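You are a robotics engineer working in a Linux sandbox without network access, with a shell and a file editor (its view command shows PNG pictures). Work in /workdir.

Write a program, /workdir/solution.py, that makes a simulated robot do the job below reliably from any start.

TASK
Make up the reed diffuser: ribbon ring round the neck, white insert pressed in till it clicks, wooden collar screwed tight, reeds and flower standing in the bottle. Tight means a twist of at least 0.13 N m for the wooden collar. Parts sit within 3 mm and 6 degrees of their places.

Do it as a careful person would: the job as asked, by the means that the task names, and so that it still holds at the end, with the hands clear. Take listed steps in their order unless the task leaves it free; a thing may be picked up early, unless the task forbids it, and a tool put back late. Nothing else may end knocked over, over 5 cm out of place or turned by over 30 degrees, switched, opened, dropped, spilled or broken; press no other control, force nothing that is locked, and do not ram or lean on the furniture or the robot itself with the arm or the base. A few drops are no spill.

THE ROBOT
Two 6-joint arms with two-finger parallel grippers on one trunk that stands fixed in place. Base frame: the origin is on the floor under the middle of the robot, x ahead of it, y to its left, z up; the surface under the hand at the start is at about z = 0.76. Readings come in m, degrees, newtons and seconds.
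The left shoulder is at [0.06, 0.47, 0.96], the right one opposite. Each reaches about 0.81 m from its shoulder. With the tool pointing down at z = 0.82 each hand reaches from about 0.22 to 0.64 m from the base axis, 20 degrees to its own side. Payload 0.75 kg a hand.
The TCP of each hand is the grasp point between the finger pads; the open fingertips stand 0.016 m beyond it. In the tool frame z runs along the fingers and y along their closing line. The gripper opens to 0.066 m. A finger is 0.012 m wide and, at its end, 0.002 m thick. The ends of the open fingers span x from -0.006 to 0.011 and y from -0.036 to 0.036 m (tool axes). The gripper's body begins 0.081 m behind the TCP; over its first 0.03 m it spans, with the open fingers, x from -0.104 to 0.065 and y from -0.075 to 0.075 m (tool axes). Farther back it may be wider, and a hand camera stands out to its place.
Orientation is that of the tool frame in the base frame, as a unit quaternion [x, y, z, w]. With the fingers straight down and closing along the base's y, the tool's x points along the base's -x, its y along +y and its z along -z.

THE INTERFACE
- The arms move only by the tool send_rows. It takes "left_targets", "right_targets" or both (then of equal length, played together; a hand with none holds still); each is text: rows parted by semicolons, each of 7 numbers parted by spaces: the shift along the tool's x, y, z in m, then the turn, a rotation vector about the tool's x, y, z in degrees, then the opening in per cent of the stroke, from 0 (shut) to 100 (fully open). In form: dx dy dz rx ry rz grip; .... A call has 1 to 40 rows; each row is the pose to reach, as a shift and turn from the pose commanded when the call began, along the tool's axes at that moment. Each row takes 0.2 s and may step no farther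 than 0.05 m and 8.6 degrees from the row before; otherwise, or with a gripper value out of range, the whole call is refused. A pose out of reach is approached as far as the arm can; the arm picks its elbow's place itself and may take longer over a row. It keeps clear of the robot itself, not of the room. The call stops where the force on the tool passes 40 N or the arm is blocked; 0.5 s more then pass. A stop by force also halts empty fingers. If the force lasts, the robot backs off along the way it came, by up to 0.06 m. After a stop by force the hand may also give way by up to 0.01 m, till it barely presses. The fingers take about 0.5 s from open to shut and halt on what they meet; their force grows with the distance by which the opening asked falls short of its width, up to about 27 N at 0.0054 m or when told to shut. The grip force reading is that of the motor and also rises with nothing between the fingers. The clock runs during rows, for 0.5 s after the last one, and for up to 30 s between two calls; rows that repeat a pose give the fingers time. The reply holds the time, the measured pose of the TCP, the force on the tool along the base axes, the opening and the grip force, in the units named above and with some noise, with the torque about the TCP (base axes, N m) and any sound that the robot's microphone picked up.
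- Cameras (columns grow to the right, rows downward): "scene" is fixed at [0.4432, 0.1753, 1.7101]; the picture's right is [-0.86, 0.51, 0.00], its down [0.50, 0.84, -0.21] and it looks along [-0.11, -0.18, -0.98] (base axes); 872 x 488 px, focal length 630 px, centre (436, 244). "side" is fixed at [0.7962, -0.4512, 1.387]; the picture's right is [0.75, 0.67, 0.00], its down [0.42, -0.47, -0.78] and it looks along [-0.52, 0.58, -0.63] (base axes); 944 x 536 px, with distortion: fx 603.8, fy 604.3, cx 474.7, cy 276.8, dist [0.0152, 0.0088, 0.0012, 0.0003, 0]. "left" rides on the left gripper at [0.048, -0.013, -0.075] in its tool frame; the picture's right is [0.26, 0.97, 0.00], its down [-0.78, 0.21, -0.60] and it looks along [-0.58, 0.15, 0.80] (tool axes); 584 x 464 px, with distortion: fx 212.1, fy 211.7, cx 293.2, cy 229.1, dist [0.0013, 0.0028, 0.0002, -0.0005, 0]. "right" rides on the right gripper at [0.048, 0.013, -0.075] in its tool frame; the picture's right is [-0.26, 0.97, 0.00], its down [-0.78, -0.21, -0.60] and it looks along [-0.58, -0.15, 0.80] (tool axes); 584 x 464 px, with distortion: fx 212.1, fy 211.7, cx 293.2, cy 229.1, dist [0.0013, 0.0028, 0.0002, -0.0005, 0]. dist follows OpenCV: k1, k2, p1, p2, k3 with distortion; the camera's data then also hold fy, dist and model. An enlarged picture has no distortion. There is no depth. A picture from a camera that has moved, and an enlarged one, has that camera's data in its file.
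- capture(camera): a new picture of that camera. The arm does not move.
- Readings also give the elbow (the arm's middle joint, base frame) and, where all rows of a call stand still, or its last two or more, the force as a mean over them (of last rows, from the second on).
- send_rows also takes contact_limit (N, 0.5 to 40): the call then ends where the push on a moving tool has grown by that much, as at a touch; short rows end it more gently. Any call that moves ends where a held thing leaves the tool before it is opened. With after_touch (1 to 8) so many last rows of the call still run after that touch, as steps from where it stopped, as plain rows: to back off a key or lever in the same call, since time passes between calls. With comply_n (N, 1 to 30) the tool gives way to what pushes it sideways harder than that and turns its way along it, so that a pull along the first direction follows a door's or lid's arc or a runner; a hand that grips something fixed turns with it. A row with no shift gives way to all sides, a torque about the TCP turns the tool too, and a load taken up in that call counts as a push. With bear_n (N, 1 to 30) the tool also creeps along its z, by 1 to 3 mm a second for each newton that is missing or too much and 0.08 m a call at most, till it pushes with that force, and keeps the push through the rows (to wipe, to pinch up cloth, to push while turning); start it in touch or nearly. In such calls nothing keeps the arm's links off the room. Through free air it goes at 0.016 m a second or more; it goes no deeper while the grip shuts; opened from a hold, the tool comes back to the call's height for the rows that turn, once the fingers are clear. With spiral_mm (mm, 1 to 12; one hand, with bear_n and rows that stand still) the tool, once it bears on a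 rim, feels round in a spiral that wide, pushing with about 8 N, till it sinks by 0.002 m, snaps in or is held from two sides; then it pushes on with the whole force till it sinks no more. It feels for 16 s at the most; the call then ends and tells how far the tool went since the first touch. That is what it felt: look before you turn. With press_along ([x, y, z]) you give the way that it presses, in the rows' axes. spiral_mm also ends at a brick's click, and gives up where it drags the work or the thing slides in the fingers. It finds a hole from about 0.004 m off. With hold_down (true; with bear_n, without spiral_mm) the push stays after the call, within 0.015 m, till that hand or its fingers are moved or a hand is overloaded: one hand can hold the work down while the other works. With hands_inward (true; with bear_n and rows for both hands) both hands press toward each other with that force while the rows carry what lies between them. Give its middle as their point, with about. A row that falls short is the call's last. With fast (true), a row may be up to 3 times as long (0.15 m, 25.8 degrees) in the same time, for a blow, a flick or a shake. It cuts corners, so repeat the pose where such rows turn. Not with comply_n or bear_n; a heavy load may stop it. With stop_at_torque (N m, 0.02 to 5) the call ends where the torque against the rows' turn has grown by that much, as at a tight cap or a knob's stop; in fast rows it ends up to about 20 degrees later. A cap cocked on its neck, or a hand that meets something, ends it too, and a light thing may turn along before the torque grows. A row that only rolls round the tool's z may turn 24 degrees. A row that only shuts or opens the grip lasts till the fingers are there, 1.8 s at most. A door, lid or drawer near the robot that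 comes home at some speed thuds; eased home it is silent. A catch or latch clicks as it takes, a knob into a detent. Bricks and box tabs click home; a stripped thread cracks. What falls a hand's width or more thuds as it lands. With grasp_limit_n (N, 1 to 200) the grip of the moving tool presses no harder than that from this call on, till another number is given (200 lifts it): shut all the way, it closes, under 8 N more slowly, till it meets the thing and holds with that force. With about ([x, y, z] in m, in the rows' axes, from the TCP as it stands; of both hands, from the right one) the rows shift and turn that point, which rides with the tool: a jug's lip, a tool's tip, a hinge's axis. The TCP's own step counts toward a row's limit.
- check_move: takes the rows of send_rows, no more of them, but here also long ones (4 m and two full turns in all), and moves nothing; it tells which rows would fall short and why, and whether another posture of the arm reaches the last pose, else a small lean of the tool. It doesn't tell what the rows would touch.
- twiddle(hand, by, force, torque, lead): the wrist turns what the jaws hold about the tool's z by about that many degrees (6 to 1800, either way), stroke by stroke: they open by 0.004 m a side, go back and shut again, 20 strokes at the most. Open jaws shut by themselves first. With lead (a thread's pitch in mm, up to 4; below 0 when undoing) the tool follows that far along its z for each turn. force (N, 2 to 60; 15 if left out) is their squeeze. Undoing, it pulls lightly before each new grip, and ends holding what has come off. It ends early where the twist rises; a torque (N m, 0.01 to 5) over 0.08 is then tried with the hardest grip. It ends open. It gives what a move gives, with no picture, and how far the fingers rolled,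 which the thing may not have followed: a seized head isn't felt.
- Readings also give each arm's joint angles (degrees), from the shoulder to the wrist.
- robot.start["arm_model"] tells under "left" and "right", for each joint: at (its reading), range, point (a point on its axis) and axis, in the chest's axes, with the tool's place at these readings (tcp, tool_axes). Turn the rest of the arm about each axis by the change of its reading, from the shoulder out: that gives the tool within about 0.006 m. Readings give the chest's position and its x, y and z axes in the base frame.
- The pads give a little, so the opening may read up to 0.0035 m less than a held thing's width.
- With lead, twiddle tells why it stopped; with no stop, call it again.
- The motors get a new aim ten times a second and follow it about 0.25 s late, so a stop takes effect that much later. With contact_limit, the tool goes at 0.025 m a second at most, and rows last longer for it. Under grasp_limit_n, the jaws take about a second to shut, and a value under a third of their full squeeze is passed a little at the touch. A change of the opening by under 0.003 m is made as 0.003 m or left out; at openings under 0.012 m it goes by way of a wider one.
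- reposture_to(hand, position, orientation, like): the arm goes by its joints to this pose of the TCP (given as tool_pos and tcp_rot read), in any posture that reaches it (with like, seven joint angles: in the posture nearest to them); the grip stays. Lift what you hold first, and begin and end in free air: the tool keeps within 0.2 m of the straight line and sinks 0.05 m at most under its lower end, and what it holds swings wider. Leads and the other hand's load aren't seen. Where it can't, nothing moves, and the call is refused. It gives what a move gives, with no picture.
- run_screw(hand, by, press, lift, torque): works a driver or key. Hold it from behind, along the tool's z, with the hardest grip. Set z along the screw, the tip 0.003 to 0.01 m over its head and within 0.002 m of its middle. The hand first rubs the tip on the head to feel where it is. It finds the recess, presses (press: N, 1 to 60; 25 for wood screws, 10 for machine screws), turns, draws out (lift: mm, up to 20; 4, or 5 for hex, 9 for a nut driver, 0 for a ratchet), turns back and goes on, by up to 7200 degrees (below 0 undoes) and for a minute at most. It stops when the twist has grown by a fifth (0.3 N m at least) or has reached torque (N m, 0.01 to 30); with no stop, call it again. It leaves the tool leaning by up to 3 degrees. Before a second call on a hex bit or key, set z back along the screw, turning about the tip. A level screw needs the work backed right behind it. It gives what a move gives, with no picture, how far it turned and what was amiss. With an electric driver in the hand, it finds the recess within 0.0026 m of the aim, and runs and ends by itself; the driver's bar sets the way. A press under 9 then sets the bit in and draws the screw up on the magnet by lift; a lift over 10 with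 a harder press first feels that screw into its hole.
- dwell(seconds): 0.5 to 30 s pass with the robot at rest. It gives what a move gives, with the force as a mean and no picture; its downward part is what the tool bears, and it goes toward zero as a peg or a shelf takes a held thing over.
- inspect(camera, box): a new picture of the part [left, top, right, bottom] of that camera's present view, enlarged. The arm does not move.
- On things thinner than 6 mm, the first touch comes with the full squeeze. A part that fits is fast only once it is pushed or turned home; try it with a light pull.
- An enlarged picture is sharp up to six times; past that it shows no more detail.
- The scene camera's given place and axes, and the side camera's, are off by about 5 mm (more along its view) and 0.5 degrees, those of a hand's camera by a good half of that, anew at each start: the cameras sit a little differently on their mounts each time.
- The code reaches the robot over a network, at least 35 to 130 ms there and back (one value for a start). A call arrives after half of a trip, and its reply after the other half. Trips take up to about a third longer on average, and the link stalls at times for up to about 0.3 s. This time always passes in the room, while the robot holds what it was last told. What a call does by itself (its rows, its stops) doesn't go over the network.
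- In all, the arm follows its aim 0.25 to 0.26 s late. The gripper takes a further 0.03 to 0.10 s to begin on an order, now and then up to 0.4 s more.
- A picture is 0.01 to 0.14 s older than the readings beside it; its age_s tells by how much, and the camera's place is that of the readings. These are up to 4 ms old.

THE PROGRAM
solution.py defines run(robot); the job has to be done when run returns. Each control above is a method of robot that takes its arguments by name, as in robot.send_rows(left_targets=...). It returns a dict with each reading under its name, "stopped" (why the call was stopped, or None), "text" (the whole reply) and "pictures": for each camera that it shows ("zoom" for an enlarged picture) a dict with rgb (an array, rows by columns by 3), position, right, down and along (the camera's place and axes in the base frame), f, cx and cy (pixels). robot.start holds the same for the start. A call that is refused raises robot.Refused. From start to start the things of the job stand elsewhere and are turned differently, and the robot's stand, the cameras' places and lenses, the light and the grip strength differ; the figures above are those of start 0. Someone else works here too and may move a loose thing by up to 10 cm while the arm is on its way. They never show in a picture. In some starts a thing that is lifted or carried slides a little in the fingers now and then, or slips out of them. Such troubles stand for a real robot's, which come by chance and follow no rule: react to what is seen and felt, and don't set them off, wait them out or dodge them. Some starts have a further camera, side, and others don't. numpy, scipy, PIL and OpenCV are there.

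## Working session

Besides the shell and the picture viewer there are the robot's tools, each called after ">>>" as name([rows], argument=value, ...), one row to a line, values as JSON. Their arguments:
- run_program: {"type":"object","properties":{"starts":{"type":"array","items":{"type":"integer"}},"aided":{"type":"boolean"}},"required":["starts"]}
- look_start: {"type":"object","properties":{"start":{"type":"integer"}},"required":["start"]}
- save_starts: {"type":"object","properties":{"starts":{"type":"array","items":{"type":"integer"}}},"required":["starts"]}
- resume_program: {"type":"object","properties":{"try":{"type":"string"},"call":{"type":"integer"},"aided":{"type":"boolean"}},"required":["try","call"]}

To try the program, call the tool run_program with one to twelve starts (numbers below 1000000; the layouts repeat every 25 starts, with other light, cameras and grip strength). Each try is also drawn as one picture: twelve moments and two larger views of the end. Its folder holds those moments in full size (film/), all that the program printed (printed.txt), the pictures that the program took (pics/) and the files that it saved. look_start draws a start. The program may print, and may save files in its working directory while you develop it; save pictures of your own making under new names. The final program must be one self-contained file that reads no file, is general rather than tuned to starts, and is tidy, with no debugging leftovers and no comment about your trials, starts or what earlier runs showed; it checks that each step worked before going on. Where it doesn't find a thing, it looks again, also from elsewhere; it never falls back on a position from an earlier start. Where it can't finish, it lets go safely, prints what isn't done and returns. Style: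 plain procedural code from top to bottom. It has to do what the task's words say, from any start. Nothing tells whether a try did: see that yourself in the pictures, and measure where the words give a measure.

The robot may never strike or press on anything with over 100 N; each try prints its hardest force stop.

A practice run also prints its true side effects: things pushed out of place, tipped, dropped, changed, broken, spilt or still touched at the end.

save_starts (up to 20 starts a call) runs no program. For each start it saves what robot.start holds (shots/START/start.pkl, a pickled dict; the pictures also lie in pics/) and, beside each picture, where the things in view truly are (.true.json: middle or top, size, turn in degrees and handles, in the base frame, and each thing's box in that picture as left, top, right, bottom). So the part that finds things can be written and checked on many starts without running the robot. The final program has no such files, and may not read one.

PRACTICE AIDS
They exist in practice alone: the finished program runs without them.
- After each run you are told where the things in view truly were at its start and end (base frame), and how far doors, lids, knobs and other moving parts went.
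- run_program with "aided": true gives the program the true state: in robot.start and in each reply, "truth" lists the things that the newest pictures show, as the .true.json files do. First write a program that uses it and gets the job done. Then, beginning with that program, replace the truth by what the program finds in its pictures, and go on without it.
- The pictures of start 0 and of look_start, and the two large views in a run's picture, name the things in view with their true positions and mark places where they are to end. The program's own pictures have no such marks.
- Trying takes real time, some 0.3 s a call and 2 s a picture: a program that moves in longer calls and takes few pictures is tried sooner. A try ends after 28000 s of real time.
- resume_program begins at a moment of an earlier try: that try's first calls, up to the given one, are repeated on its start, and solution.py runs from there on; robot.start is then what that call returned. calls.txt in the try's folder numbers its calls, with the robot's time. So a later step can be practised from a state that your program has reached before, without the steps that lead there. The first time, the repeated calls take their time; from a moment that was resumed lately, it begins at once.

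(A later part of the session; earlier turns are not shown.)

```bash
cd /workdir; cat src/p3_arm.py src/p4_plan.py
```

```text
# ---------------------------------------------------------------- the arms

UPPER_ARM, FOREARM, HAND = np.array([0.0595, 0, 0.3]), 0.3, 0.1997
STROKE, FINGERTIP = 0.066, 0.016
# The joint ranges in use keep the elbow and the wrist away from their straight positions.
LOWEST, HIGHEST = np.array([-170, -80, 22, -170, 20, -170]), np.array([170, 68, 150, 170, 118, 170])
RAISE = np.array([0, -1.0, 0, 0, 0, 0])
# An arm's errors, by their usual size: joint offsets, lean and shift of its foot, shift and turn of its camera.
ARM_ERRORS = np.array([2.0, 1.2, 1.2, 3.0, 2.0, 2.5] + [0.008] * 2 + [0.003] * 3 + [0.0025] * 3 + [0.005] * 3)
NO_ERRORS = 0 * ARM_ERRORS


def make_arm(start, side):
    sign = 1 if side == "right" else -1
    arm = Record(side=side, mirror=np.array([sign, 1, 1, sign, 1, sign]), errors=NO_ERRORS.copy(),
                 shoulder=np.array([0.06, -0.47 * sign, 0.96]), grip=100.0, load=None, adrift=True)
    take_readings(arm, start)
    eye, axes = camera_frame(start["pictures"][side])
    arm.mount = (eye - arm.read_place) @ arm.read_axes, arm.read_axes.T @ axes
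    arm.aim = arm.joints
    return arm


def camera_frame(picture):
    axes = np.stack([picture["right"], picture["down"], picture["along"]], axis=1)
    return np.asarray(picture["position"]), Rotation.from_matrix(axes).as_matrix()


def take_readings(arm, reply):
    arm.joints = np.delete(reply[arm.side + "_joint angles"], 2)
    arm.read_place = np.array(reply[arm.side + "_tool_pos"])
    arm.read_axes = Rotation.from_quat(reply[arm.side + "_tcp_rot"]).as_matrix()
    arm.opening = reply[arm.side + "_opening"]
    arm.force = np.array(reply[arm.side + "_wrist_force"])


def links(arm, joints, errors=None):
    """Elbow, wrist, TCP and tool axes for joint readings, with the arm's known errors."""
    errors = arm.errors if errors is None else errors
    q = np.moveaxis((joints + errors[:6]) * arm.mirror, -1, 0)
    foot = spin([errors[6], errors[7], 0]) @ turn(2, q[0])
    fore = foot @ turn(1, q[1] + q[2])
    axes = fore @ turn(2, q[3]) @ turn(1, q[4]) @ turn(2, q[5])
    elbow = arm.shoulder + errors[8:11] + foot @ turn(1, q[1]) @ UPPER_ARM
    wrist = elbow + FOREARM * fore[..., 2]
    return elbow, wrist, wrist + HAND * axes[..., 2], axes


def joints_for(arm, place, axes):
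    """Joint readings that put the tool truly at these poses; nan where they are out of reach."""
    lean = spin([arm.errors[6], arm.errors[7], 0])
    wrist = (place - HAND * axes[..., 2] - arm.shoulder - arm.errors[8:11]) @ lean
    upper, crook = norm(UPPER_ARM), np.degrees(np.arctan2(UPPER_ARM[0], UPPER_ARM[2]))
    cosine = (norm(wrist) ** 2 - upper ** 2 - FOREARM ** 2) / (2 * upper * FOREARM)
    bend = np.arccos(np.where(np.abs(cosine) < 1, cosine, np.nan))
    rise = np.arctan2(norm(wrist[..., :2]), wrist[..., 2]) - np.arctan2(FOREARM * np.sin(bend), upper + FOREARM * cosine)
    q0, q1, q2 = heading(wrist), np.degrees(rise) - crook, np.degrees(bend) + crook
    m = np.swapaxes(lean @ turn(2, q0) @ turn(1, q1 + q2), -1, -2) @ axes
    hand = np.degrees([np.arctan2(m[..., 1, 2], m[..., 0, 2]), np.arccos(np.clip(m[..., 2, 2], -1, 1)),
                       np.arctan2(m[..., 2, 1], -m[..., 2, 0])])
    return np.stack([q0, q1, q2, *hand], axis=-1) * arm.mirror - arm.errors[:6]


def range_left(joints):
    """Degrees to the nearest end of a joint's range; below 0 where a posture can't be taken."""
    return np.nan_to_num(np.minimum(joints - LOWEST, HIGHEST - joints).min(axis=-1), nan=-99)


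def tool_axes(bearing, lean, roll=0.0):
    """Tool axes with the fingers down, then leaning toward a bearing; at roll 180 the camera is on top."""
    return turn(2, bearing) @ turn(1, 180 - np.asarray(lean, float)) @ turn(2, roll)


def true_frame(arm, joints, place, axes, errors):
    """Where a frame that rides on the tool truly is, when it reads as place and axes."""
    read_place, read_axes = links(arm, joints, NO_ERRORS)[2:]
    true_place, true_axes = links(arm, joints, errors)[2:]
    change = true_axes @ np.swapaxes(read_axes, -1, -2)
    return true_place + (change @ (place - read_place)[..., None])[..., 0], change @ axes


def tool_pose(arm):
    return true_frame(arm, arm.joints, arm.read_place, arm.read_axes, arm.errors)


def camera_on_tool(arm, place, axes, errors):
    return place + axes @ (arm.mount[0] + errors[11:14]), axes @ spin(errors[14:17]) @ arm.mount[1]


def exact_joints(arm):
    """The joint readings, refined by the finer reading of the tool's pose."""
    joints = joints_for(arm, *tool_pose(arm))
    return joints if np.all(np.abs(joints - arm.joints) < 1) else arm.joints


def carried(arm, pose=None):
    """The thing in a hand, in the base frame."""
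    place, axes = pose or tool_pose(arm)
    return Record(name=arm.load.name, place=place + axes @ arm.load.place, axes=axes @ arm.load.axes)


def hold(arm, thing):
    place, axes = tool_pose(arm)
    arm.load = Record(name=thing.name, place=(thing.place - place) @ axes, axes=axes.T @ thing.axes)


# ---------------------------------------------------------------- moving

def note_reply(cell, arm, reply):
    """Take a reply's readings. A stop leaves the commanded pose unknown."""
    for each in cell.arms:
        take_readings(each, reply)
    cell.clicked |= "snap" in reply["text"] or "click" in reply["text"]
    if reply["stopped"]:
        arm.aim, arm.adrift = arm.joints, True
    dbg_reply(cell, arm, reply)  #DBG
    return reply


def send(cell, arm, path, **options):
    """Play a list of joint postures, one for each row."""
    for first in range(0, len(path), 40):
        part = np.array(path[first:first + 40], float)
        origin, frame = links(arm, arm.aim, NO_ERRORS)[2:]
        places, axes = links(arm, part, NO_ERRORS)[2:]
        rows = np.c_[(places - origin) @ frame, Rotation.from_matrix(frame.T @ axes).as_rotvec(degrees=True),
                     np.full(len(part), arm.grip)]
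        text = ";".join(" ".join(f"{value:.6f}" for value in row) for row in rows)
        reply = cell.robot.send_rows(**{arm.side + "_targets": text}, **options)
        arm.aim = part[-1]
        if note_reply(cell, arm, reply)["stopped"]:
            break
    return reply


def paced(arm, corners, pace=1.0):
    """Rows along a joint path that ease in and out at each corner."""
    rows = []
    for a, b in zip(corners, corners[1:]):
        fine = line(a, b, 60)
        places, axes = links(arm, fine, NO_ERRORS)[2:]
        turns = np.degrees(Rotation.from_matrix(np.swapaxes(axes[:-1], 1, 2) @ axes[1:]).magnitude())
        effort = np.max([norm(np.diff(places, axis=0)) / 0.042, turns / 8, np.abs(np.diff(fine, axis=0)).max(1) / 10], 0)
        effort = np.r_[0, np.cumsum(effort + 1e-9)] / pace
        speeds = np.array([0.4])
        while speeds.sum() < effort[-1]:
            count = np.arange(1, len(speeds) + 2)
            speeds = np.minimum(1, 0.4 * np.minimum(count, count[::-1]))
        shares = np.interp(np.cumsum(speeds) / speeds.sum() * effort[-1], effort, np.linspace(0, 1, 60))
        rows += [a + share * (b - a) for share in shares]
    return rows


def follow(cell, arm, path, **options):
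    reply = send(cell, arm, path, **options)
    if reply["stopped"]:
        raise RuntimeError(f"the {arm.side} hand was {reply['stopped']}")


def shift_joints(cell, arm, change, pace=0.6):
    follow(cell, arm, paced(arm, [arm.aim, arm.aim + change], pace))


def straight(arm, shift, step):
    """The rows that shift the commanded pose along a straight line, as far as it is in reach."""
    place, axes = links(arm, arm.aim)[2:]
    path = joints_for(arm, line(place, place + shift, int(norm(shift) / step) + 2)[1:], axes)
    return path[np.cumprod(range_left(path) > -4, dtype=bool)]


def slide(cell, arm, shift, step=0.012):
    path = straight(arm, shift, step)
    if len(path):
        follow(cell, arm, path)


def anchor(cell, arm):
    """Give the arm an absolute command in free air, so that its commanded pose is known again."""
    place, axes = links(arm, arm.aim, NO_ERRORS)[2:]
    try:
        reply = cell.robot.reposture_to(hand=arm.side, position=place.tolist(), like=np.insert(arm.aim, 2, 0).tolist(),
                                        orientation=Rotation.from_matrix(axes).as_quat().tolist())
    except cell.robot.Refused:
        return
    arm.adrift = False
    note_reply(cell, arm, reply)


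def set_grip(cell, arm, width, force=200):
    arm.grip = float(np.clip(100 * width / STROKE, 0, 100))
    send(cell, arm, [arm.aim], grasp_limit_n=force)


def landing(arm, joints, point, height):
    """The posture in which the shoulder alone has brought a point of the tool to a height."""
    for _ in range(4):
        places, axes = links(arm, np.array([joints, joints + RAISE]))[2:]
        here, above = (places + axes @ point)[:, 2]
        joints = joints + RAISE * (height - here) / (above - here)
    return joints


def point_at(arm, joints, point):
    place, axes = links(arm, joints)[2:]
    return place + axes @ point


def point_now(arm, point):
    return point_at(arm, exact_joints(arm), point)


def stroke(cell, arm, change, moving):
    """Correct some joints by backing them off and bringing them in from the same side as always.

    Friction makes small moves erratic, but a stroke of a few degrees always ends equally short.
    """
    back = np.array([2.0, 2.5, 3.5, 2.0, 2.0, 2.0]) * moving
    heights = links(arm, arm.aim + np.eye(6))[2][:, 2] - links(arm, arm.aim)[2][2]
    back *= np.where(heights > 0.0005, 1, -1)
    goal = arm.aim + change
    out = paced(arm, [arm.aim, goal + back], 2.0 if np.abs(change).max() < 1 and moving[1] == 0 else 1.0)
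    follow(cell, arm, out + out[-1:] + ([goal + back / 2] if moving[:3].any() else []) + [goal])


def line_up(cell, arm, point, place, axes, tolerance, skew=1.5):
    """Set the joints so that lowering the shoulder alone brings the tool to axes and its point to place."""
    goal, hover = joints_for(arm, place - axes @ point, axes), point_now(arm, point)[2]
    if range_left(goal) < -6:
        raise RuntimeError(f"the {arm.side} hand can't reach far enough")
    for attempt in range(30):
        now = exact_joints(arm)
        joints = landing(arm, now, point, place[2])
        miss = place - point_at(arm, joints, point)
        twist = np.degrees(Rotation.from_matrix(axes @ links(arm, joints)[3].T).as_rotvec())
        askew = norm(twist * [1, 1, 0.3]) > skew * (1 + attempt / 10)
        dbg("   line_up", np.round(miss * 1000, 1), np.round(twist, 1))  #DBG
        if norm(miss) < tolerance * (1 + attempt / 30) and not askew:
            return
        if askew or norm(miss) > 0.004:
            moving = np.array([1, 0, 1, 1, 1, 1])
            after = now + (goal - joints) * moving
            if point_at(arm, after, point)[2] < hover - 0.002:
                after, moving[1] = landing(arm, after, point, hover), 1
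            stroke(cell, arm, after - now, moving)
        else:
            used = np.eye(6)[[1, 3, 4]]
            slopes = point_at(arm, joints + used, point) - point_at(arm, joints, point)
            change = np.linalg.solve(slopes @ slopes.T + 1e-7 * np.eye(3), slopes @ miss) @ used
            moving = np.array([0, 0, 0, 1, 1, 0])
            stroke(cell, arm, change * moving * (0.4 + 0.6 * ramp(norm(miss), 0.001, 0.003)), moving)
    raise RuntimeError(f"the {arm.side} hand doesn't settle")


def lower(cell, arm, point, height, slack=0.0015):
    """Lower a point of the tool to a height with the shoulder alone, which keeps it on a true arc.

    The shoulder sags below its aim by the same angle all the way, until something bears the hand;
    then it eases off. Gives by how much the point has stayed too high.
    """
    joints = exact_joints(arm)
    free = (joints - arm.aim)[1] - 1.5
    for _ in range(25):
        here = point_at(arm, joints, point)[2]
        if here < height + slack:
            break
        drop = max(0.9 * (here - height) - 0.005, min(0.7 * (here - height), 0.004), 0.0015)
        change = landing(arm, joints, point, here - drop) - joints
        shift_joints(cell, arm, change, 0.4)
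        before, joints = joints, exact_joints(arm)
        sag = (joints - arm.aim)[1]
        if (joints - before)[1] > 0.6 * change[1]:
            free = max(free, sag)
        if sag < free - 1.2:
            dbg("   borne", round(free, 2), round(sag, 2), round((point_at(arm, joints, point)[2] - height) * 1000, 1))  #DBG
            shift_joints(cell, arm, RAISE * (free - sag + 0.2))
            break
    return point_at(arm, joints, point)[2] - height


def trail(arm, point):
    """How far a point of the tool is above where it is commanded."""
    return point_now(arm, point)[2] - point_at(arm, arm.aim, point)[2]


def shift_aim(cell, arm, point, rise):
    follow(cell, arm, [landing(arm, arm.aim, point, point_at(arm, arm.aim, point)[2] + rise)] * 2)


def sink(cell, arm, point, height):
    """Lower a point of the tool by its last millimetres, pressing with a few newtons at most on what it meets."""
    free = trail(arm, point)
    while point_now(arm, point)[2] > height + 0.0004 and trail(arm, point) < free + 0.0035:
        shift_aim(cell, arm, point, -np.clip(0.5 * (point_now(arm, point)[2] - height), 0.0009, 0.0018))
        dbg("   creep", np.round((point_now(arm, point)[2] - height) * 1000, 1))  #DBG
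    shift_aim(cell, arm, point, max(trail(arm, point) - free, 0) + 0.001)


def feel_down(cell, arm, point, height, step):
    """Lower a point of the tool in short steps. Gives whether it got to the height without being borne on the way."""
    free = [trail(arm, point)]
    while point_now(arm, point)[2] > height + step / 2:
        before = point_now(arm, point)[2]
        shift_aim(cell, arm, point, -step)
        dbg("   feel", np.round(1000 * np.array([point_now(arm, point)[2] - TABLE, trail(arm, point), np.median(free)]), 1), arm.force[2])  #DBG
        if trail(arm, point) > np.median(free) + 0.005 + step:
            return False
        if point_now(arm, point)[2] < before - 0.6 * step:
            free.append(trail(arm, point))
    return True


def swivel(cell, arm, point, place, tolerance=0.002):
    """Bring a point of the tool toward a place with the waist alone, which leaves its height as it is."""
    way = unit(point_at(arm, arm.joints + np.eye(6)[0], point) - point_at(arm, arm.joints, point))
    for _ in range(4):
        miss = (place - point_now(arm, point)) @ way
        if abs(miss) < tolerance:
            break
        degrees = np.degrees(miss / norm((place - arm.shoulder)[:2]))
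        follow(cell, arm, list(line(arm.aim, arm.aim + np.eye(6)[0] * degrees, 7)[1:]))


def wrist_turn(cell, arm, point, rotation, shift):
    """Turn the tool about one of its points and shift that sideways, with the waist and the wrist. Its height follows."""
    joints, used = exact_joints(arm), 0.1 * np.eye(6)[[0, 3, 4, 5]]
    moves = (point_at(arm, joints + used, point) - point_at(arm, joints, point))[:, :2]
    turns = Rotation.from_matrix(links(arm, joints + used)[3] @ links(arm, joints)[3].T).as_rotvec()
    weights = np.array([1, 1, 0.03, 0.03, 0.01])
    change = np.linalg.lstsq((np.c_[moves, turns] * weights).T, np.r_[shift[:2], rotation] * weights, rcond=None)[0] @ used
    follow(cell, arm, list(line(arm.aim, arm.aim + change, 6)[1:]))


def advance(cell, arm, point, place, axes):
    """Bring a point of the tool straight to a place, in short steps that each make up for the last one's miss."""
    for stop in list(line(point_now(arm, point), place, 7)[1:]) + [place]:
        change = joints_for(arm, stop - axes @ point, axes) - exact_joints(arm)
        if not np.all(np.abs(change) < 15):
            raise RuntimeError(f"the {arm.side} hand can't reach far enough")
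        follow(cell, arm, list(line(arm.aim, arm.aim + change, 3)[1:]))
        dbg("   advance", np.round((point_now(arm, point) - stop) * 1000, 1))  #DBG


def raised(arm, joints, height):
    """The posture in which the shoulder alone has lifted the TCP by a height."""
    return landing(arm, joints, 0 * Z, links(arm, joints)[2][2] + height)


def lift(cell, arm, height):
    joints = exact_joints(arm)
    shift_joints(cell, arm, raised(arm, joints, height + 0.015) - joints, 0.6)


# ---------------------------------------------------------------- keeping clear

# Everything is modelled as beads: rows of x, y, z and radius.
BENCH_FRONT, BENCH_TOP = 0.185, 0.84


def beads(points, radius):
    points = np.atleast_2d(points)
    return np.c_[points, np.broadcast_to(radius, len(points))]


def box_beads(low, high, radius):
    inset = 0.75 * radius
    spans = [np.linspace(a + inset, b - inset, int((b - a - 2 * inset) / (1.4 * radius)) + 2) for a, b in zip(low, high)]
    return beads(np.stack(np.meshgrid(*spans), axis=-1).reshape(-1, 3), radius)


def placed(shape, place, axes):
    return np.c_[place + shape[:, :3] @ axes.T, shape[:, 3]]


GRIPPER_BODY = np.vstack([
    box_beads([-0.033, -0.075, -0.122], [0.029, 0.075, -0.083], 0.016),
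    beads([[x, y, z] for x, z in ((-0.100, -0.115), (-0.076, -0.127), (-0.050, -0.124)) for y in (-0.009, 0.009)], 0.017),
    beads([[0.053, y, -0.084] for y in (-0.013, 0.013)], 0.013),
    beads(line(-0.145 * Z, -0.205 * Z, 3), 0.042)])
# A finger's sections along the tool's z: z, least and most x, thickness.
FINGER = [(0.0135, -0.006, 0.006, 0.004), (0.008, -0.007, 0.008, 0.006), (0.001, -0.009, 0.011, 0.009),
          (-0.009, -0.013, 0.015, 0.014), (-0.022, -0.018, 0.020, 0.020), (-0.040, -0.025, 0.027, 0.028),
          (-0.064, -0.028, 0.030, 0.032)]
SHAPES = {
    "ring": np.vstack([beads(circle(0.017, 0.0045, 14), 0.005), beads(BOW[1::4], 0.006)]),
    "insert": np.vstack([beads(circle(0.008, 0.008, 8), 0.006), beads(circle(0.006, 0.005, 6), 0.006)]),
    "collar": np.vstack([beads(circle(0.013, z, 10), 0.008) for z in (0.006, 0.018)]),
    "bottle": np.vstack([beads(line(0.018 * Z, 0.076 * Z, 6), 0.0255), beads(line(0.095 * Z, 0.110 * Z, 3), 0.015)]),
    "neck": beads(line(0.095 * Z, 0.112 * Z, 4), 0.0135),
    "block": box_beads(-BLOCK / 2 * [1, 1, 0], BLOCK * [0.5, 0.5, 1], 0.015),
    "reed": beads(line(0 * Z, REED * Z, 22), 0.003),
    "flower": np.vstack([beads(line(0 * Z, STEM * Z, 22), 0.003), beads((STEM + HEAD / 2) * Z, 0.022)]),
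    "reeds": beads(line(0.135 * Z, 0.172 * Z, 4), np.linspace(0.012, 0.025, 4)),
    "bag": beads(line(0.07 * Z, 0.27 * Z, 6), 0.075),
}


def finger_beads(opening):
    return np.array([(x, side * (opening + thick) / 2, z, thick / 2) for z, least, most, thick in FINGER for side in (-1, 1)
                     for x in np.linspace(least + thick / 2, most - thick / 2, 3)])


def hand_beads(opening, load=None):
    shape = [finger_beads(opening), GRIPPER_BODY]
    if load is not None:
        shape.append(placed(SHAPES[load.name], load.place, load.axes))
    return np.vstack(shape)


def arm_beads(arm, joints, hand):
    """Bead centres of the whole arm for a batch of postures, and their radii."""
    elbow, wrist, place, axes = links(arm, joints)
    shares = np.linspace(0, 1, 7)[:, None]
    centres = np.concatenate([place[:, None] + hand[:, :3] @ np.swapaxes(axes, 1, 2),
                              wrist[:, None] + shares * (elbow - wrist)[:, None],
                              elbow[:, None] + shares[1:4] * (arm.shoulder - elbow)[:, None]], axis=1)
    return centres, np.r_[hand[:, 3], np.full(7, 0.036), np.full(3, 0.045)]


def arm_now(arm, load=None):
    centres, radii = arm_beads(arm, arm.joints[None], hand_beads(arm.opening, load))
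    return np.c_[centres[0], radii]


def other_arm(cell, arm):
    return cell.arms[arm is cell.arms[0]]


def thing_beads(things):
    return np.vstack([placed(SHAPES[thing.name], thing.place, thing.axes) for thing in things] + [beads(-Z, 0)])


def obstacles(cell, arm, but=(), other=True):
    """The beads of all things that an arm has to keep clear of, with the other arm's if asked."""
    things, second = thing_beads([thing for key, thing in cell.things.items() if key not in but]), other_arm(cell, arm)
    return np.vstack([things, arm_now(second, second.load)]) if other else things


def clearance(arm, joints, hand, avoid, spare=0.0, table=True):
    """The least gap between the arm and the room for each posture; the fingers may be spare nearer the table."""
    gaps = np.full(len(joints), -1.0)
    usable = np.flatnonzero(range_left(joints) > -8)
    for first in range(0, len(usable), 60):
        batch = usable[first:first + 60]
        centres, radii = arm_beads(arm, joints[batch], hand)
        flat, others = (centres.reshape(-1, 3) - arm.shoulder).astype(np.float32), (avoid[:, :3] - arm.shoulder).astype(np.float32)
        squares = np.sum(flat ** 2, axis=1)[:, None] + np.sum(others ** 2, axis=1) - 2 * flat @ others.T
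        things = (np.sqrt(np.abs(squares)) - avoid[:, 3].astype(np.float32)).min(axis=1).reshape(len(batch), -1)
        top = centres[..., 2] - TABLE + spare * np.r_[hand[:, 2] > -0.03, np.zeros(10)] + (not table)
        bench = np.maximum(centres[..., 0] - BENCH_FRONT, centres[..., 2] - BENCH_TOP)
        gaps[batch] = (np.minimum(np.minimum(things, top), bench) - radii).min(axis=1)
    return gaps


def path_is_clear(arm, corners, hand, avoid, margin, end_gaps):
    """Whether a joint path keeps the margin, or nearly the gaps that its ends have, and a carried bottle upright."""
    path = np.vstack([line(a, b, int(np.abs(b - a).max() / 2) + 2) for a, b in zip(corners, corners[1:])])
    places, axes = links(arm, path)[2:]
    if arm.load and arm.load.name == "bottle" and angle_between(axes @ arm.load.axes[:, 2], Z).max() > 12:
        return False
    gone = np.r_[0, np.cumsum(norm(np.diff(places, axis=0)))]
    needed = np.minimum(margin, np.minimum(end_gaps[0] + 0.15 * gone, end_gaps[1] + 0.15 * (gone[-1] - gone))) - 0.003
    return all(np.all(clearance(arm, path[k::4], hand, avoid) >= needed[k::4]) for k in (2, 0, 1, 3))


def travel(cell, arm, goal, margin=0.03, pace=1.0, but=()):
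    """Move to a posture along a clear path: straight in the joints if it can be, else by raised corners."""
    hand, avoid = hand_beads(arm.opening, arm.load), obstacles(cell, arm, but)
    end_gaps = clearance(arm, np.array([arm.aim, goal]), hand, avoid)
    if arm.adrift and end_gaps[0] > 0.025:
        anchor(cell, arm)
    ends = np.array([arm.aim, goal])
    for attempt in range(150):
        corners = ends
        if attempt:
            size = min(6 + 1.5 * attempt, 60)
            change = size * (RAISE * cell.random.uniform(0, 1, (2, 1)) + cell.random.normal(0, min(0.03 * attempt, 0.4), (2, 6)))
            corners = np.insert(ends, 1, np.clip(ends + change, LOWEST, HIGHEST), axis=0)
        if path_is_clear(arm, corners, hand, avoid, margin * (1 - attempt / 400), end_gaps):
            for index in (2, 1)[:len(corners) - 2]:
                shorter = np.delete(corners, index, axis=0)
                if path_is_clear(arm, shorter, hand, avoid, margin, end_gaps):
                    corners = shorter
            dbg("   travel", arm.side, attempt, len(corners), np.round(goal), np.round(end_gaps, 3))  #DBG
            return follow(cell, arm, paced(arm, corners, pace))
    raise RuntimeError(f"the {arm.side} arm finds no clear path")


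def rest_posture(arm):
    return joints_for(arm, np.array([0.33, 1.06 * arm.shoulder[1], 1.12]), tool_axes(0, 20))


def park(cell, arm):
    if np.abs(arm.aim - rest_posture(arm)).max() > 8:
        travel(cell, arm, rest_posture(arm))
```

```bash
cd /workdir; for d in runs/06[1-7]_start*; do echo -n "$(basename $d) "; grep -E "TRUE block" $d/out.txt | sed -E 's/.*TRUE block//; s/ +/ /g; s/yaw//; s/tilt//' | tr '\n' ';' | cut -c1-200; echo; done | grep "\["; cat src/p5_map.py
```

```text
062_start7  [ 0.301 -0.049 0.76 ]  -102.0  0;
063_start12  [ 0.312 -0.082 0.76 ]  -87.0  0; [ 0.312 -0.082 0.76 ]  -87.0  0; [ 0.312 -0.083 0.76 ]  -86.0  0; [ 0.312 -0.083 0.76 ]  -86.0  0;
063_start3  [ 0.465 -0.135 0.76 ]  -90.0  0; [ 0.464 -0.137 0.76 ]  -90.0  0; [ 0.463 -0.137 0.76 ]  -90.0  0; [ 0.463 -0.137 0.76 ]  -90.0  0;
063_start5  [ 0.33 -0.16 0.76]  -80.0  0;
063_start6  [ 0.436 -0.052 0.76 ]  -117.0  0; [ 0.435 -0.052 0.76 ]  -117.0  0; [ 0.435 -0.052 0.76 ]  -117.0  0; [ 0.435 -0.052 0.76 ]  -117.0  0;
067_start13  [ 0.325 -0.147 0.76 ]  -92.0  0; [ 0.347 -0.152 0.824]  -68.0  4; [ 0.541 -0.325 0.76 ]  -118.0  0; [ 0.541 -0.325 0.76 ]  -118.0  0;
067_start14  [ 0.383 -0.166 0.76 ]  -94.0  0; [ 0.383 -0.166 0.76 ]  -94.0  0; [ 0.383 -0.166 0.76 ]  -93.0  0; [ 0.383 -0.166 0.76 ]  -93.0  0;
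067_start15  [0.461 0.085 0.76 ]  -86.0  0; [0.461 0.085 0.76 ]  -86.0  0; [0.461 0.085 0.76 ]  -86.0  0; [0.461 0.085 0.76 ]  -86.0  0;
067_start16  [ 0.384 -0.021 0.76 ]  -101.0  0; [ 0.384 -0.021 0.76 ]  -101.0  0; [ 0.384 -0.021 0.76 ]  -101.0  0; [ 0.384 -0.021 0.76 ]  -101.0  0;
067_start8  [ 0.323 -0.089 0.76 ]  -90.0  0; [ 0.322 -0.09 0.76 ]  -89.0  0; [ 0.322 -0.09 0.76 ]  -89.0  0; [ 0.323 -0.089 0.76 ]  -89.0  0; [ 0.323 -0.089 0.76 ]  -89.0  0;
067_start9  [ 0.371 -0.107 0.76 ]  -72.0  0; [ 0.371 -0.104 0.76 ]  -71.0  0; [ 0.371 -0.104 0.76 ]  -71.0  0; [ 0.371 -0.104 0.76 ]  -71.0  0;


# ---------------------------------------------------------------- looking, and calibrating by what is seen

SCENE_ERRORS = np.array([0.005, 0.005, 0.008, 0.008, 0.008, 0.008])
GOOD_MATCH = {"ring": 0.6, "insert": 0.75, "collar": 0.7, "bottle": 0.5, "block": 0.45}
LANDMARKS = ("ring", "insert", "collar", "bottle")


def scene_pose(cell, errors):
    eye, axes = camera_frame(cell.cameras["scene"])
    return eye + errors[:3], spin(errors[3:]) @ axes


def lens(cell, arm, pose=None):
    """The geometry of a hand's camera, or with no arm the scene camera's, without a picture."""
    picture = cell.cameras[arm.side if arm else "scene"]
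    eye, axes = camera_on_tool(arm, *(pose or tool_pose(arm)), arm.errors) if arm else scene_pose(cell, cell.scene_errors)
    return Record(eye=eye, axes=axes, focal=np.full(2, picture["f"]), centre=np.array([picture["cx"], picture["cy"]]),
                  size=np.array(picture["rgb"].shape[1::-1]))


def look(cell, arm=None, points=None, spare=0.0):
    """A view from a hand's camera or the scene camera, enlarged to show some points if they are given."""
    camera, wide = arm.side if arm else "scene", lens(cell, arm)
    box = None
    if points is not None:
        points = np.atleast_2d(points)
        pixels = np.clip(project(wide, points), 0, wide.size)
        half = np.ptp(pixels, axis=0) / 2 + spare * wide.focal / norm(points - wide.eye).min()
        half = wide.size * np.clip(np.max(half / wide.size), 1 / 12, 0.5)
        middle = np.clip((pixels.min(axis=0) + pixels.max(axis=0)) / 2, half, wide.size - half)
        box = [int(round(value)) for value in np.r_[middle - half, middle + half]] if half[0] < 0.45 * wide.size[0] else None
    if box:
        picture = cell.robot.inspect(camera=camera, box=box)["pictures"]["zoom"]
    else:
        picture = cell.robot.capture(camera=camera)["pictures"][camera]
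    if arm:
        eye, axes = camera_frame(picture)
        arm.read_axes = axes @ arm.mount[1].T
        arm.read_place = eye - arm.read_axes @ arm.mount[0]
        wide = lens(cell, arm)
    view = make_view(picture, wide.eye, wide.axes)
    view.arm = arm
    view.screens = np.vstack([placed(finger_beads(each.opening), *tool_pose(each)) if each is arm else arm_now(each)
                              for each in cell.arms])
    dbg_look(cell, view)  #DBG
    return view


def refit(cell, view, thing, screens=(), **options):
    """Fit a thing in a view, leaving out what the arms and the given things hide."""
    screens = np.vstack([view.screens, thing_beads(screens)])
    found = fit(view, thing, hidden=lambda points: behind(view.eye, points, screens), **options)
    found.good = found.match >= GOOD_MATCH[thing.name] and found.count >= 25
    dbg_fit(cell, view, found)  #DBG
    return found


def others_than(cell, name):
    held = [carried(arm) for arm in cell.arms if arm.load is not None]
    return [thing for thing in list(cell.things.values()) + held if thing.name not in (name, "bag", "reed", "reeds", "flower")]


def face_bow(view, ring):
    """Turn a fitted ring so that its bow lies on its -y side."""
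    yaws = np.arange(0, 360, 5)
    bows = BOW @ np.swapaxes(turn(2, yaws), 1, 2)
    shown = ~crosses((view.eye - ring.place) @ ring.axes, bows.reshape(-1, 3), [(0.021, 0, 0.009)], np.inf)
    rgb = sample(view.image, project(view, ring.place + bows @ ring.axes.T))
    pink = ramp(rgb @ PINK / np.maximum(rgb[..., 1], 0.1), 0.15, 0.5) - 0.3
    ring.axes = ring.axes @ turn(2, yaws[np.argmax(np.sum(pink * shown.reshape(pink.shape), axis=1))])
    return ring


def locate(cell, view, name, near, radius, lean=1.0):
    """A thing's pose within radius of a place, and at about its height, or None."""
    size = radius + (0.09 if name == "block" else 0.045)
    screens = others_than(cell, name) if lean < 2 else ()
    for guess in spot(view, name, table_grid(near[:2] - size, near[:2] + size), near[2]):
        if np.abs(guess.place - near)[:2].max() < radius:
            found = refit(cell, view, guess, screens, reach=0.006, lean=lean)
            if found.count:
                found = refit(cell, view, Record(name=name, place=found.place, axes=turn(2, heading(found.axes[:, 0]))),
                              screens, reach=0.0025, lean=lean)
            if found.good and abs(found.place[2] - near[2]) < 0.02 + 0.1 * norm(found.place - view.eye):
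                return face_bow(view, found) if name == "ring" else found
    return None


def on_table(view, found, base=TABLE):
    """A fitted thing, set upright and slid along its line of sight to stand on the table, or at another height."""
    middle = 0.5 * (BLOCK[2] if found.name == "block" else STACK[found.name][-1][2])
    sight = found.place + middle * found.axes[:, 2] - view.eye
    place = view.eye + sight * (base + middle - view.eye[2]) / sight[2] - middle * Z
    return Record(name=found.name, place=place, axes=turn(2, heading(found.axes[:, 0])))


def add_sighting(cell, view, found, thing):
    """Keep where a camera saw the middle of a thing, for the calibration."""
    middle = 0.5 * STACK[thing.name][-1][2]
    local = (found.place + middle * found.axes[:, 2] - view.eye) @ view.axes
    pixel = norm(local) / view.focal[0]
    deep = norm(local) * (0.004 + 0.6 * pixel / (2 * STACK[thing.name][0][0]))
    spread = np.eye(3) * (0.0005 ** 2 + (0.4 * pixel) ** 2) + np.outer(unit(local), unit(local)) * deep ** 2
    arm = view.arm
    cell.sightings.append(Record(arm=arm, thing=thing, middle=middle, local=local,
                                 weight=np.linalg.cholesky(np.linalg.inv(spread * (4 if thing.name == "bottle" else 1))).T,
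                                 reading=(arm.joints, arm.read_place, arm.read_axes) if arm else None))


def calibrate(cell):
    """Find the errors of the arms and cameras, and the places of things, that agree best with all sightings."""
    things = list({id(seen.thing): seen.thing for seen in cell.sightings}.values())
    spreads = np.r_[ARM_ERRORS, ARM_ERRORS, SCENE_ERRORS]
    groups = []
    for index, arm in enumerate(cell.arms + [None]):
        own = [seen for seen in cell.sightings if seen.arm is arm]
        if own:
            groups.append(Record(
                arm=arm, errors=slice(index * len(ARM_ERRORS), (index + 1) * len(ARM_ERRORS)),
                which=[[id(thing) for thing in things].index(id(seen.thing)) for seen in own],
                height=np.array([seen.thing.place[2] + seen.middle for seen in own]),
                local=np.array([seen.local for seen in own]), weight=np.array([seen.weight for seen in own]),
                reading=[np.array(part) for part in zip(*[seen.reading for seen in own])] if arm else None))

    def misfit(values):
        errors, places = values[:len(spreads)] * spreads, values[len(spreads):].reshape(-1, 2) * 0.01
        parts = [values[:len(spreads)]]
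        for group in groups:
            own = errors[group.errors]
            eye, axes = camera_on_tool(group.arm, *true_frame(group.arm, *group.reading, own), own) if group.arm \
                else scene_pose(cell, own)
            local = ((np.c_[places[group.which], group.height] - eye)[:, None] @ axes)[:, 0]
            off = (group.weight @ (local - group.local)[..., None])[..., 0]
            size = np.maximum(norm(off), 1e-6)[:, None]
            parts.append((off / size * np.sqrt(np.log1p((size / softness) ** 2)) * softness).ravel())
        return np.concatenate(parts)

    values = np.r_[np.r_[cell.arms[0].errors, cell.arms[1].errors, cell.scene_errors] / spreads,
                   np.ravel([thing.place[:2] for thing in things]) / 0.01]
    for softness in (12, 2.5):
        values = least_squares(misfit, values, max_nfev=12).x
    errors = values[:len(spreads)] * spreads
    cell.arms[0].errors, cell.arms[1].errors, cell.scene_errors = np.split(errors, [len(ARM_ERRORS), 2 * len(ARM_ERRORS)])
    for thing, place in zip(things, values[len(spreads):].reshape(-1, 2) * 0.01):
        thing.place = np.r_[place, thing.place[2]]
    dbg_calibration(cell, misfit(values)[len(spreads):].reshape(-1, 3))  #DBG


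def set_thing(cell, thing):
    """Put a thing on the map. The bottle takes along what is fitted to it, and the block the reeds in its holes."""
    cell.things[thing.name] = thing
    if thing.name == "bottle":
        for name in cell.fitted:
            cell.things[name] = Record(name=name, place=thing.place + SEAT[name] * Z, axes=np.eye(3))
    if thing.name == "block":
        for index, hole in enumerate(REED_HOLES):
            cell.things.pop(index, None)
            if index in thing.full:
                cell.things[index] = Record(name="reed", place=thing.place + thing.axes @ hole + 0.004 * Z, axes=np.eye(3))


def full_holes(cell, view, block):
    """The holes of the block in which a reed stands, or may stand unseen."""
    full = []
    for index, hole in enumerate(REED_HOLES):
        a, b = block.place + block.axes @ hole + np.outer([0.05, REED], Z)
        points = line(a, b, 12)
        shown = ~behind(view.eye, points, view.screens) & in_view(view, project(view, points))
        if shown.mean() < 0.5 or trace(view, "reed", a, b, 0.003, 0.006).match > 0.3:
            full.append(index)
    return full


def locate_stick(cell, arm, view, name):
    """A stick that lies on the table, sought in a wide view and checked in an enlarged one; None if there is none."""
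    for guess in spot_sticks(view, name, table_grid((0.1, -0.52), (0.8, 0.48))):
        found = refit_stick(look(cell, arm, along(guess, [0, STEM + HEAD]), 0.035), guess, 0.015)
        if found:
            return found
    return None


def note_bag(cell, view):
    """The gift bag is the one tall thing near the work; its teal bow gives it away."""
    pixels = project(view, cell.bag_grid)
    rgb = sample(view.image, pixels)
    cell.bag_votes += [(rgb[..., 2] > 1.5 * rgb[..., 0] + 0.08) & (rgb[..., 1] > 1.3 * rgb[..., 0]), in_view(view, pixels)]
    score = cv2.blur(cell.bag_votes[0] / (cell.bag_votes[1] + 0.5), (7, 7))
    if score.max() > 0.2:
        place = cell.bag_grid.reshape(-1, 3)[np.argmax(score)]
        cell.things["bag"] = Record(name="bag", place=np.array([place[0] + 0.03, place[1], TABLE]), axes=np.eye(3))


def find_round_or_block(cell, arm, view, name, base=TABLE):
    """A thing that stands at a height, sought in a wide view and fitted in an enlarged one; None if there is none."""
    for guess in spot(view, name, table_grid(), base):
        if name in HOLE and "bottle" in cell.things and behind(view.eye, guess.place[None], beads(along(cell.things["bottle"], 0.11), 0.02))[0]:
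            continue
        top = {"bottle": 0.1, "block": REED}.get(name, 0) * Z
        close = look(cell, arm, guess.place + [0 * Z, top], 0.09 if name == "block" else 0.05)
        seen = locate(cell, close, name, guess.place, 0.012, lean=2.0)
        if seen:
            found = on_table(close, seen, base)
            if name == "block":
                found.full = full_holes(cell, close, found)
            elif not cell.calibrated:
                add_sighting(cell, close, seen, found)
            return found
    return None


def survey(cell, names, arm=None):
    """Look for things all over the table, from the scene camera or a hand's, and map them. Gives those not found."""
    view, missing = look(cell, arm), []
    for name in names:
        known = cell.things.pop(name, None)
        found = locate_stick(cell, arm, view, name) if name in BARE else find_round_or_block(cell, arm, view, name)
        for part in ("collar", "ring"):
            if name == "bottle" and not found and part in cell.fitted:
                found = find_round_or_block(cell, arm, view, part, TABLE + SEAT[part])
                found = found and Record(name=name, place=found.place - SEAT[part] * Z, axes=np.eye(3))
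        if found:
            set_thing(cell, known if name in STACK and known and norm(found.place - known.place) < 0.003 else found)
        else:
            missing.append(name)
        dbg("   survey", name, found and found.place, found and getattr(found, "full", ""))  #DBG
    return missing


def viewpoints(cell, arm, targets, count):
    """Postures high over the table, as unlike each other as can be, from which a hand's camera sees the targets."""
    random, tries = cell.random, 1500
    place = np.c_[random.uniform(0.2, 0.48, tries), targets[:, 1].mean() + random.uniform(-0.3, 0.3, tries),
                  random.uniform(1.0, 1.14, tries)]
    over = random.random(tries) < 0.4
    axes = tool_axes(heading(place - arm.shoulder) + random.uniform(-45, 45, tries),
                     np.where(over, random.uniform(25, 85, tries), random.uniform(0, 40, tries)),
                     180 * over + random.uniform(-80, 80, tries))
    joints = joints_for(arm, place, axes)
    joints = joints[(range_left(joints) > 4) & (np.abs(joints[:, 3]) < 90)][:400]
    hand = hand_beads(arm.opening, arm.load)
    centres, _ = arm_beads(arm, joints, hand)
    joints = joints[(clearance(arm, joints, hand, obstacles(cell, arm)) > 0.055) & (centres[..., 0].max(axis=1) < 0.56)]
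    seen = []
    for pose in zip(*links(arm, joints)[2:]):
        view = lens(cell, arm, pose)
        free = ~behind(view.eye, targets, placed(finger_beads(arm.opening) + [0, 0, 0, 0.008], *pose))
        seen.append(np.sum(free & in_view(view, project(view, targets), 50) & (ray(view, project(view, targets))[:, 2] < -0.55)))
    joints = joints[np.array(seen) >= min(np.percentile(seen, 70), 3)]
    scale = np.array([2, 2, 2, 1, 1.5, 0.6])
    chosen = [joints[np.argmin(norm((joints - arm.joints) * scale))]]
    while len(chosen) < count:
        chosen.append(joints[np.argmax(norm((joints[:, None] - np.array(chosen)) * scale).min(axis=1))])
    return sorted(chosen, key=lambda posture: posture[5])


def calibrate_arm(cell, arm):
    """Look at the mapped parts from several postures and learn where this arm and its camera truly are."""
    names = [name for name in LANDMARKS if name in cell.things]
    for joints in viewpoints(cell, arm, np.array([cell.things[name].place for name in names]), 7):
        travel(cell, arm, joints, margin=0.05)
        view = look(cell, arm)
        note_bag(cell, view)
        for name in names:
            thing = cell.things[name]
            if in_view(view, project(view, thing.place), 15):
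                found = locate(cell, view, name, thing.place, 0.06, lean=3.0)
                if found:
                    add_sighting(cell, view, found, thing)
        calibrate(cell)
    park(cell, arm)


def search(cell, names):
    """Map things afresh: from the scene camera, and what that doesn't find from the hands' cameras. Gives the lost ones."""
    for arm in cell.arms:
        park(cell, arm)
    missing = survey(cell, names)
    for arm in [arm for arm in cell.arms if arm.load is None]:
        targets = np.array([[x, y * np.sign(arm.shoulder[1]), TABLE] for x in (0.3, 0.5) for y in (0, 0.25)])
        for joints in viewpoints(cell, arm, targets, 3) if missing else ():
            if missing:
                travel(cell, arm, joints, margin=0.05)
                missing = survey(cell, missing, arm)
        park(cell, arm)
    return missing


def make_cell(robot):
    grid = table_grid((0.45, -0.45), (0.85, 0.45))[::6, ::6] + 0.99 * Z
    return Record(robot=robot, cameras=robot.start["pictures"], arms=[make_arm(robot.start, side) for side in ("left", "right")],
                  random=np.random.default_rng(0), things={}, fitted=[], sightings=[], scene_errors=np.zeros(6),
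                  variety=0.0, calibrated=False, clicked=False, screwed=0, reeds=0, lean=0 * Z,
                  cloth=None, bag_grid=grid, bag_votes=np.zeros((2,) + grid.shape[:2]))


def get_ready(cell):
    """Clear the scene camera's view, calibrate both arms and map the table."""
    for arm in cell.arms:
        slide(cell, arm, max(1.12 - arm.read_place[2], 0) * Z, 0.03)
        travel(cell, arm, rest_posture(arm))
    view = look(cell)
    note_bag(cell, view)
    cell.cloth = cv2.blur(level_masks(view, table_grid(), TABLE).cloth, (9, 9))
    survey(cell, LANDMARKS + ("block",))
    for arm in cell.arms:
        calibrate_arm(cell, arm)
    cell.calibrated = True
    missing = search(cell, ("bottle", "ring", "insert", "collar", "block", "flower"))
    if "bottle" in missing:
        raise RuntimeError("the bottle isn't to be seen")
    cell.reeds = sum(thing.name == "reed" for thing in cell.things.values())
```

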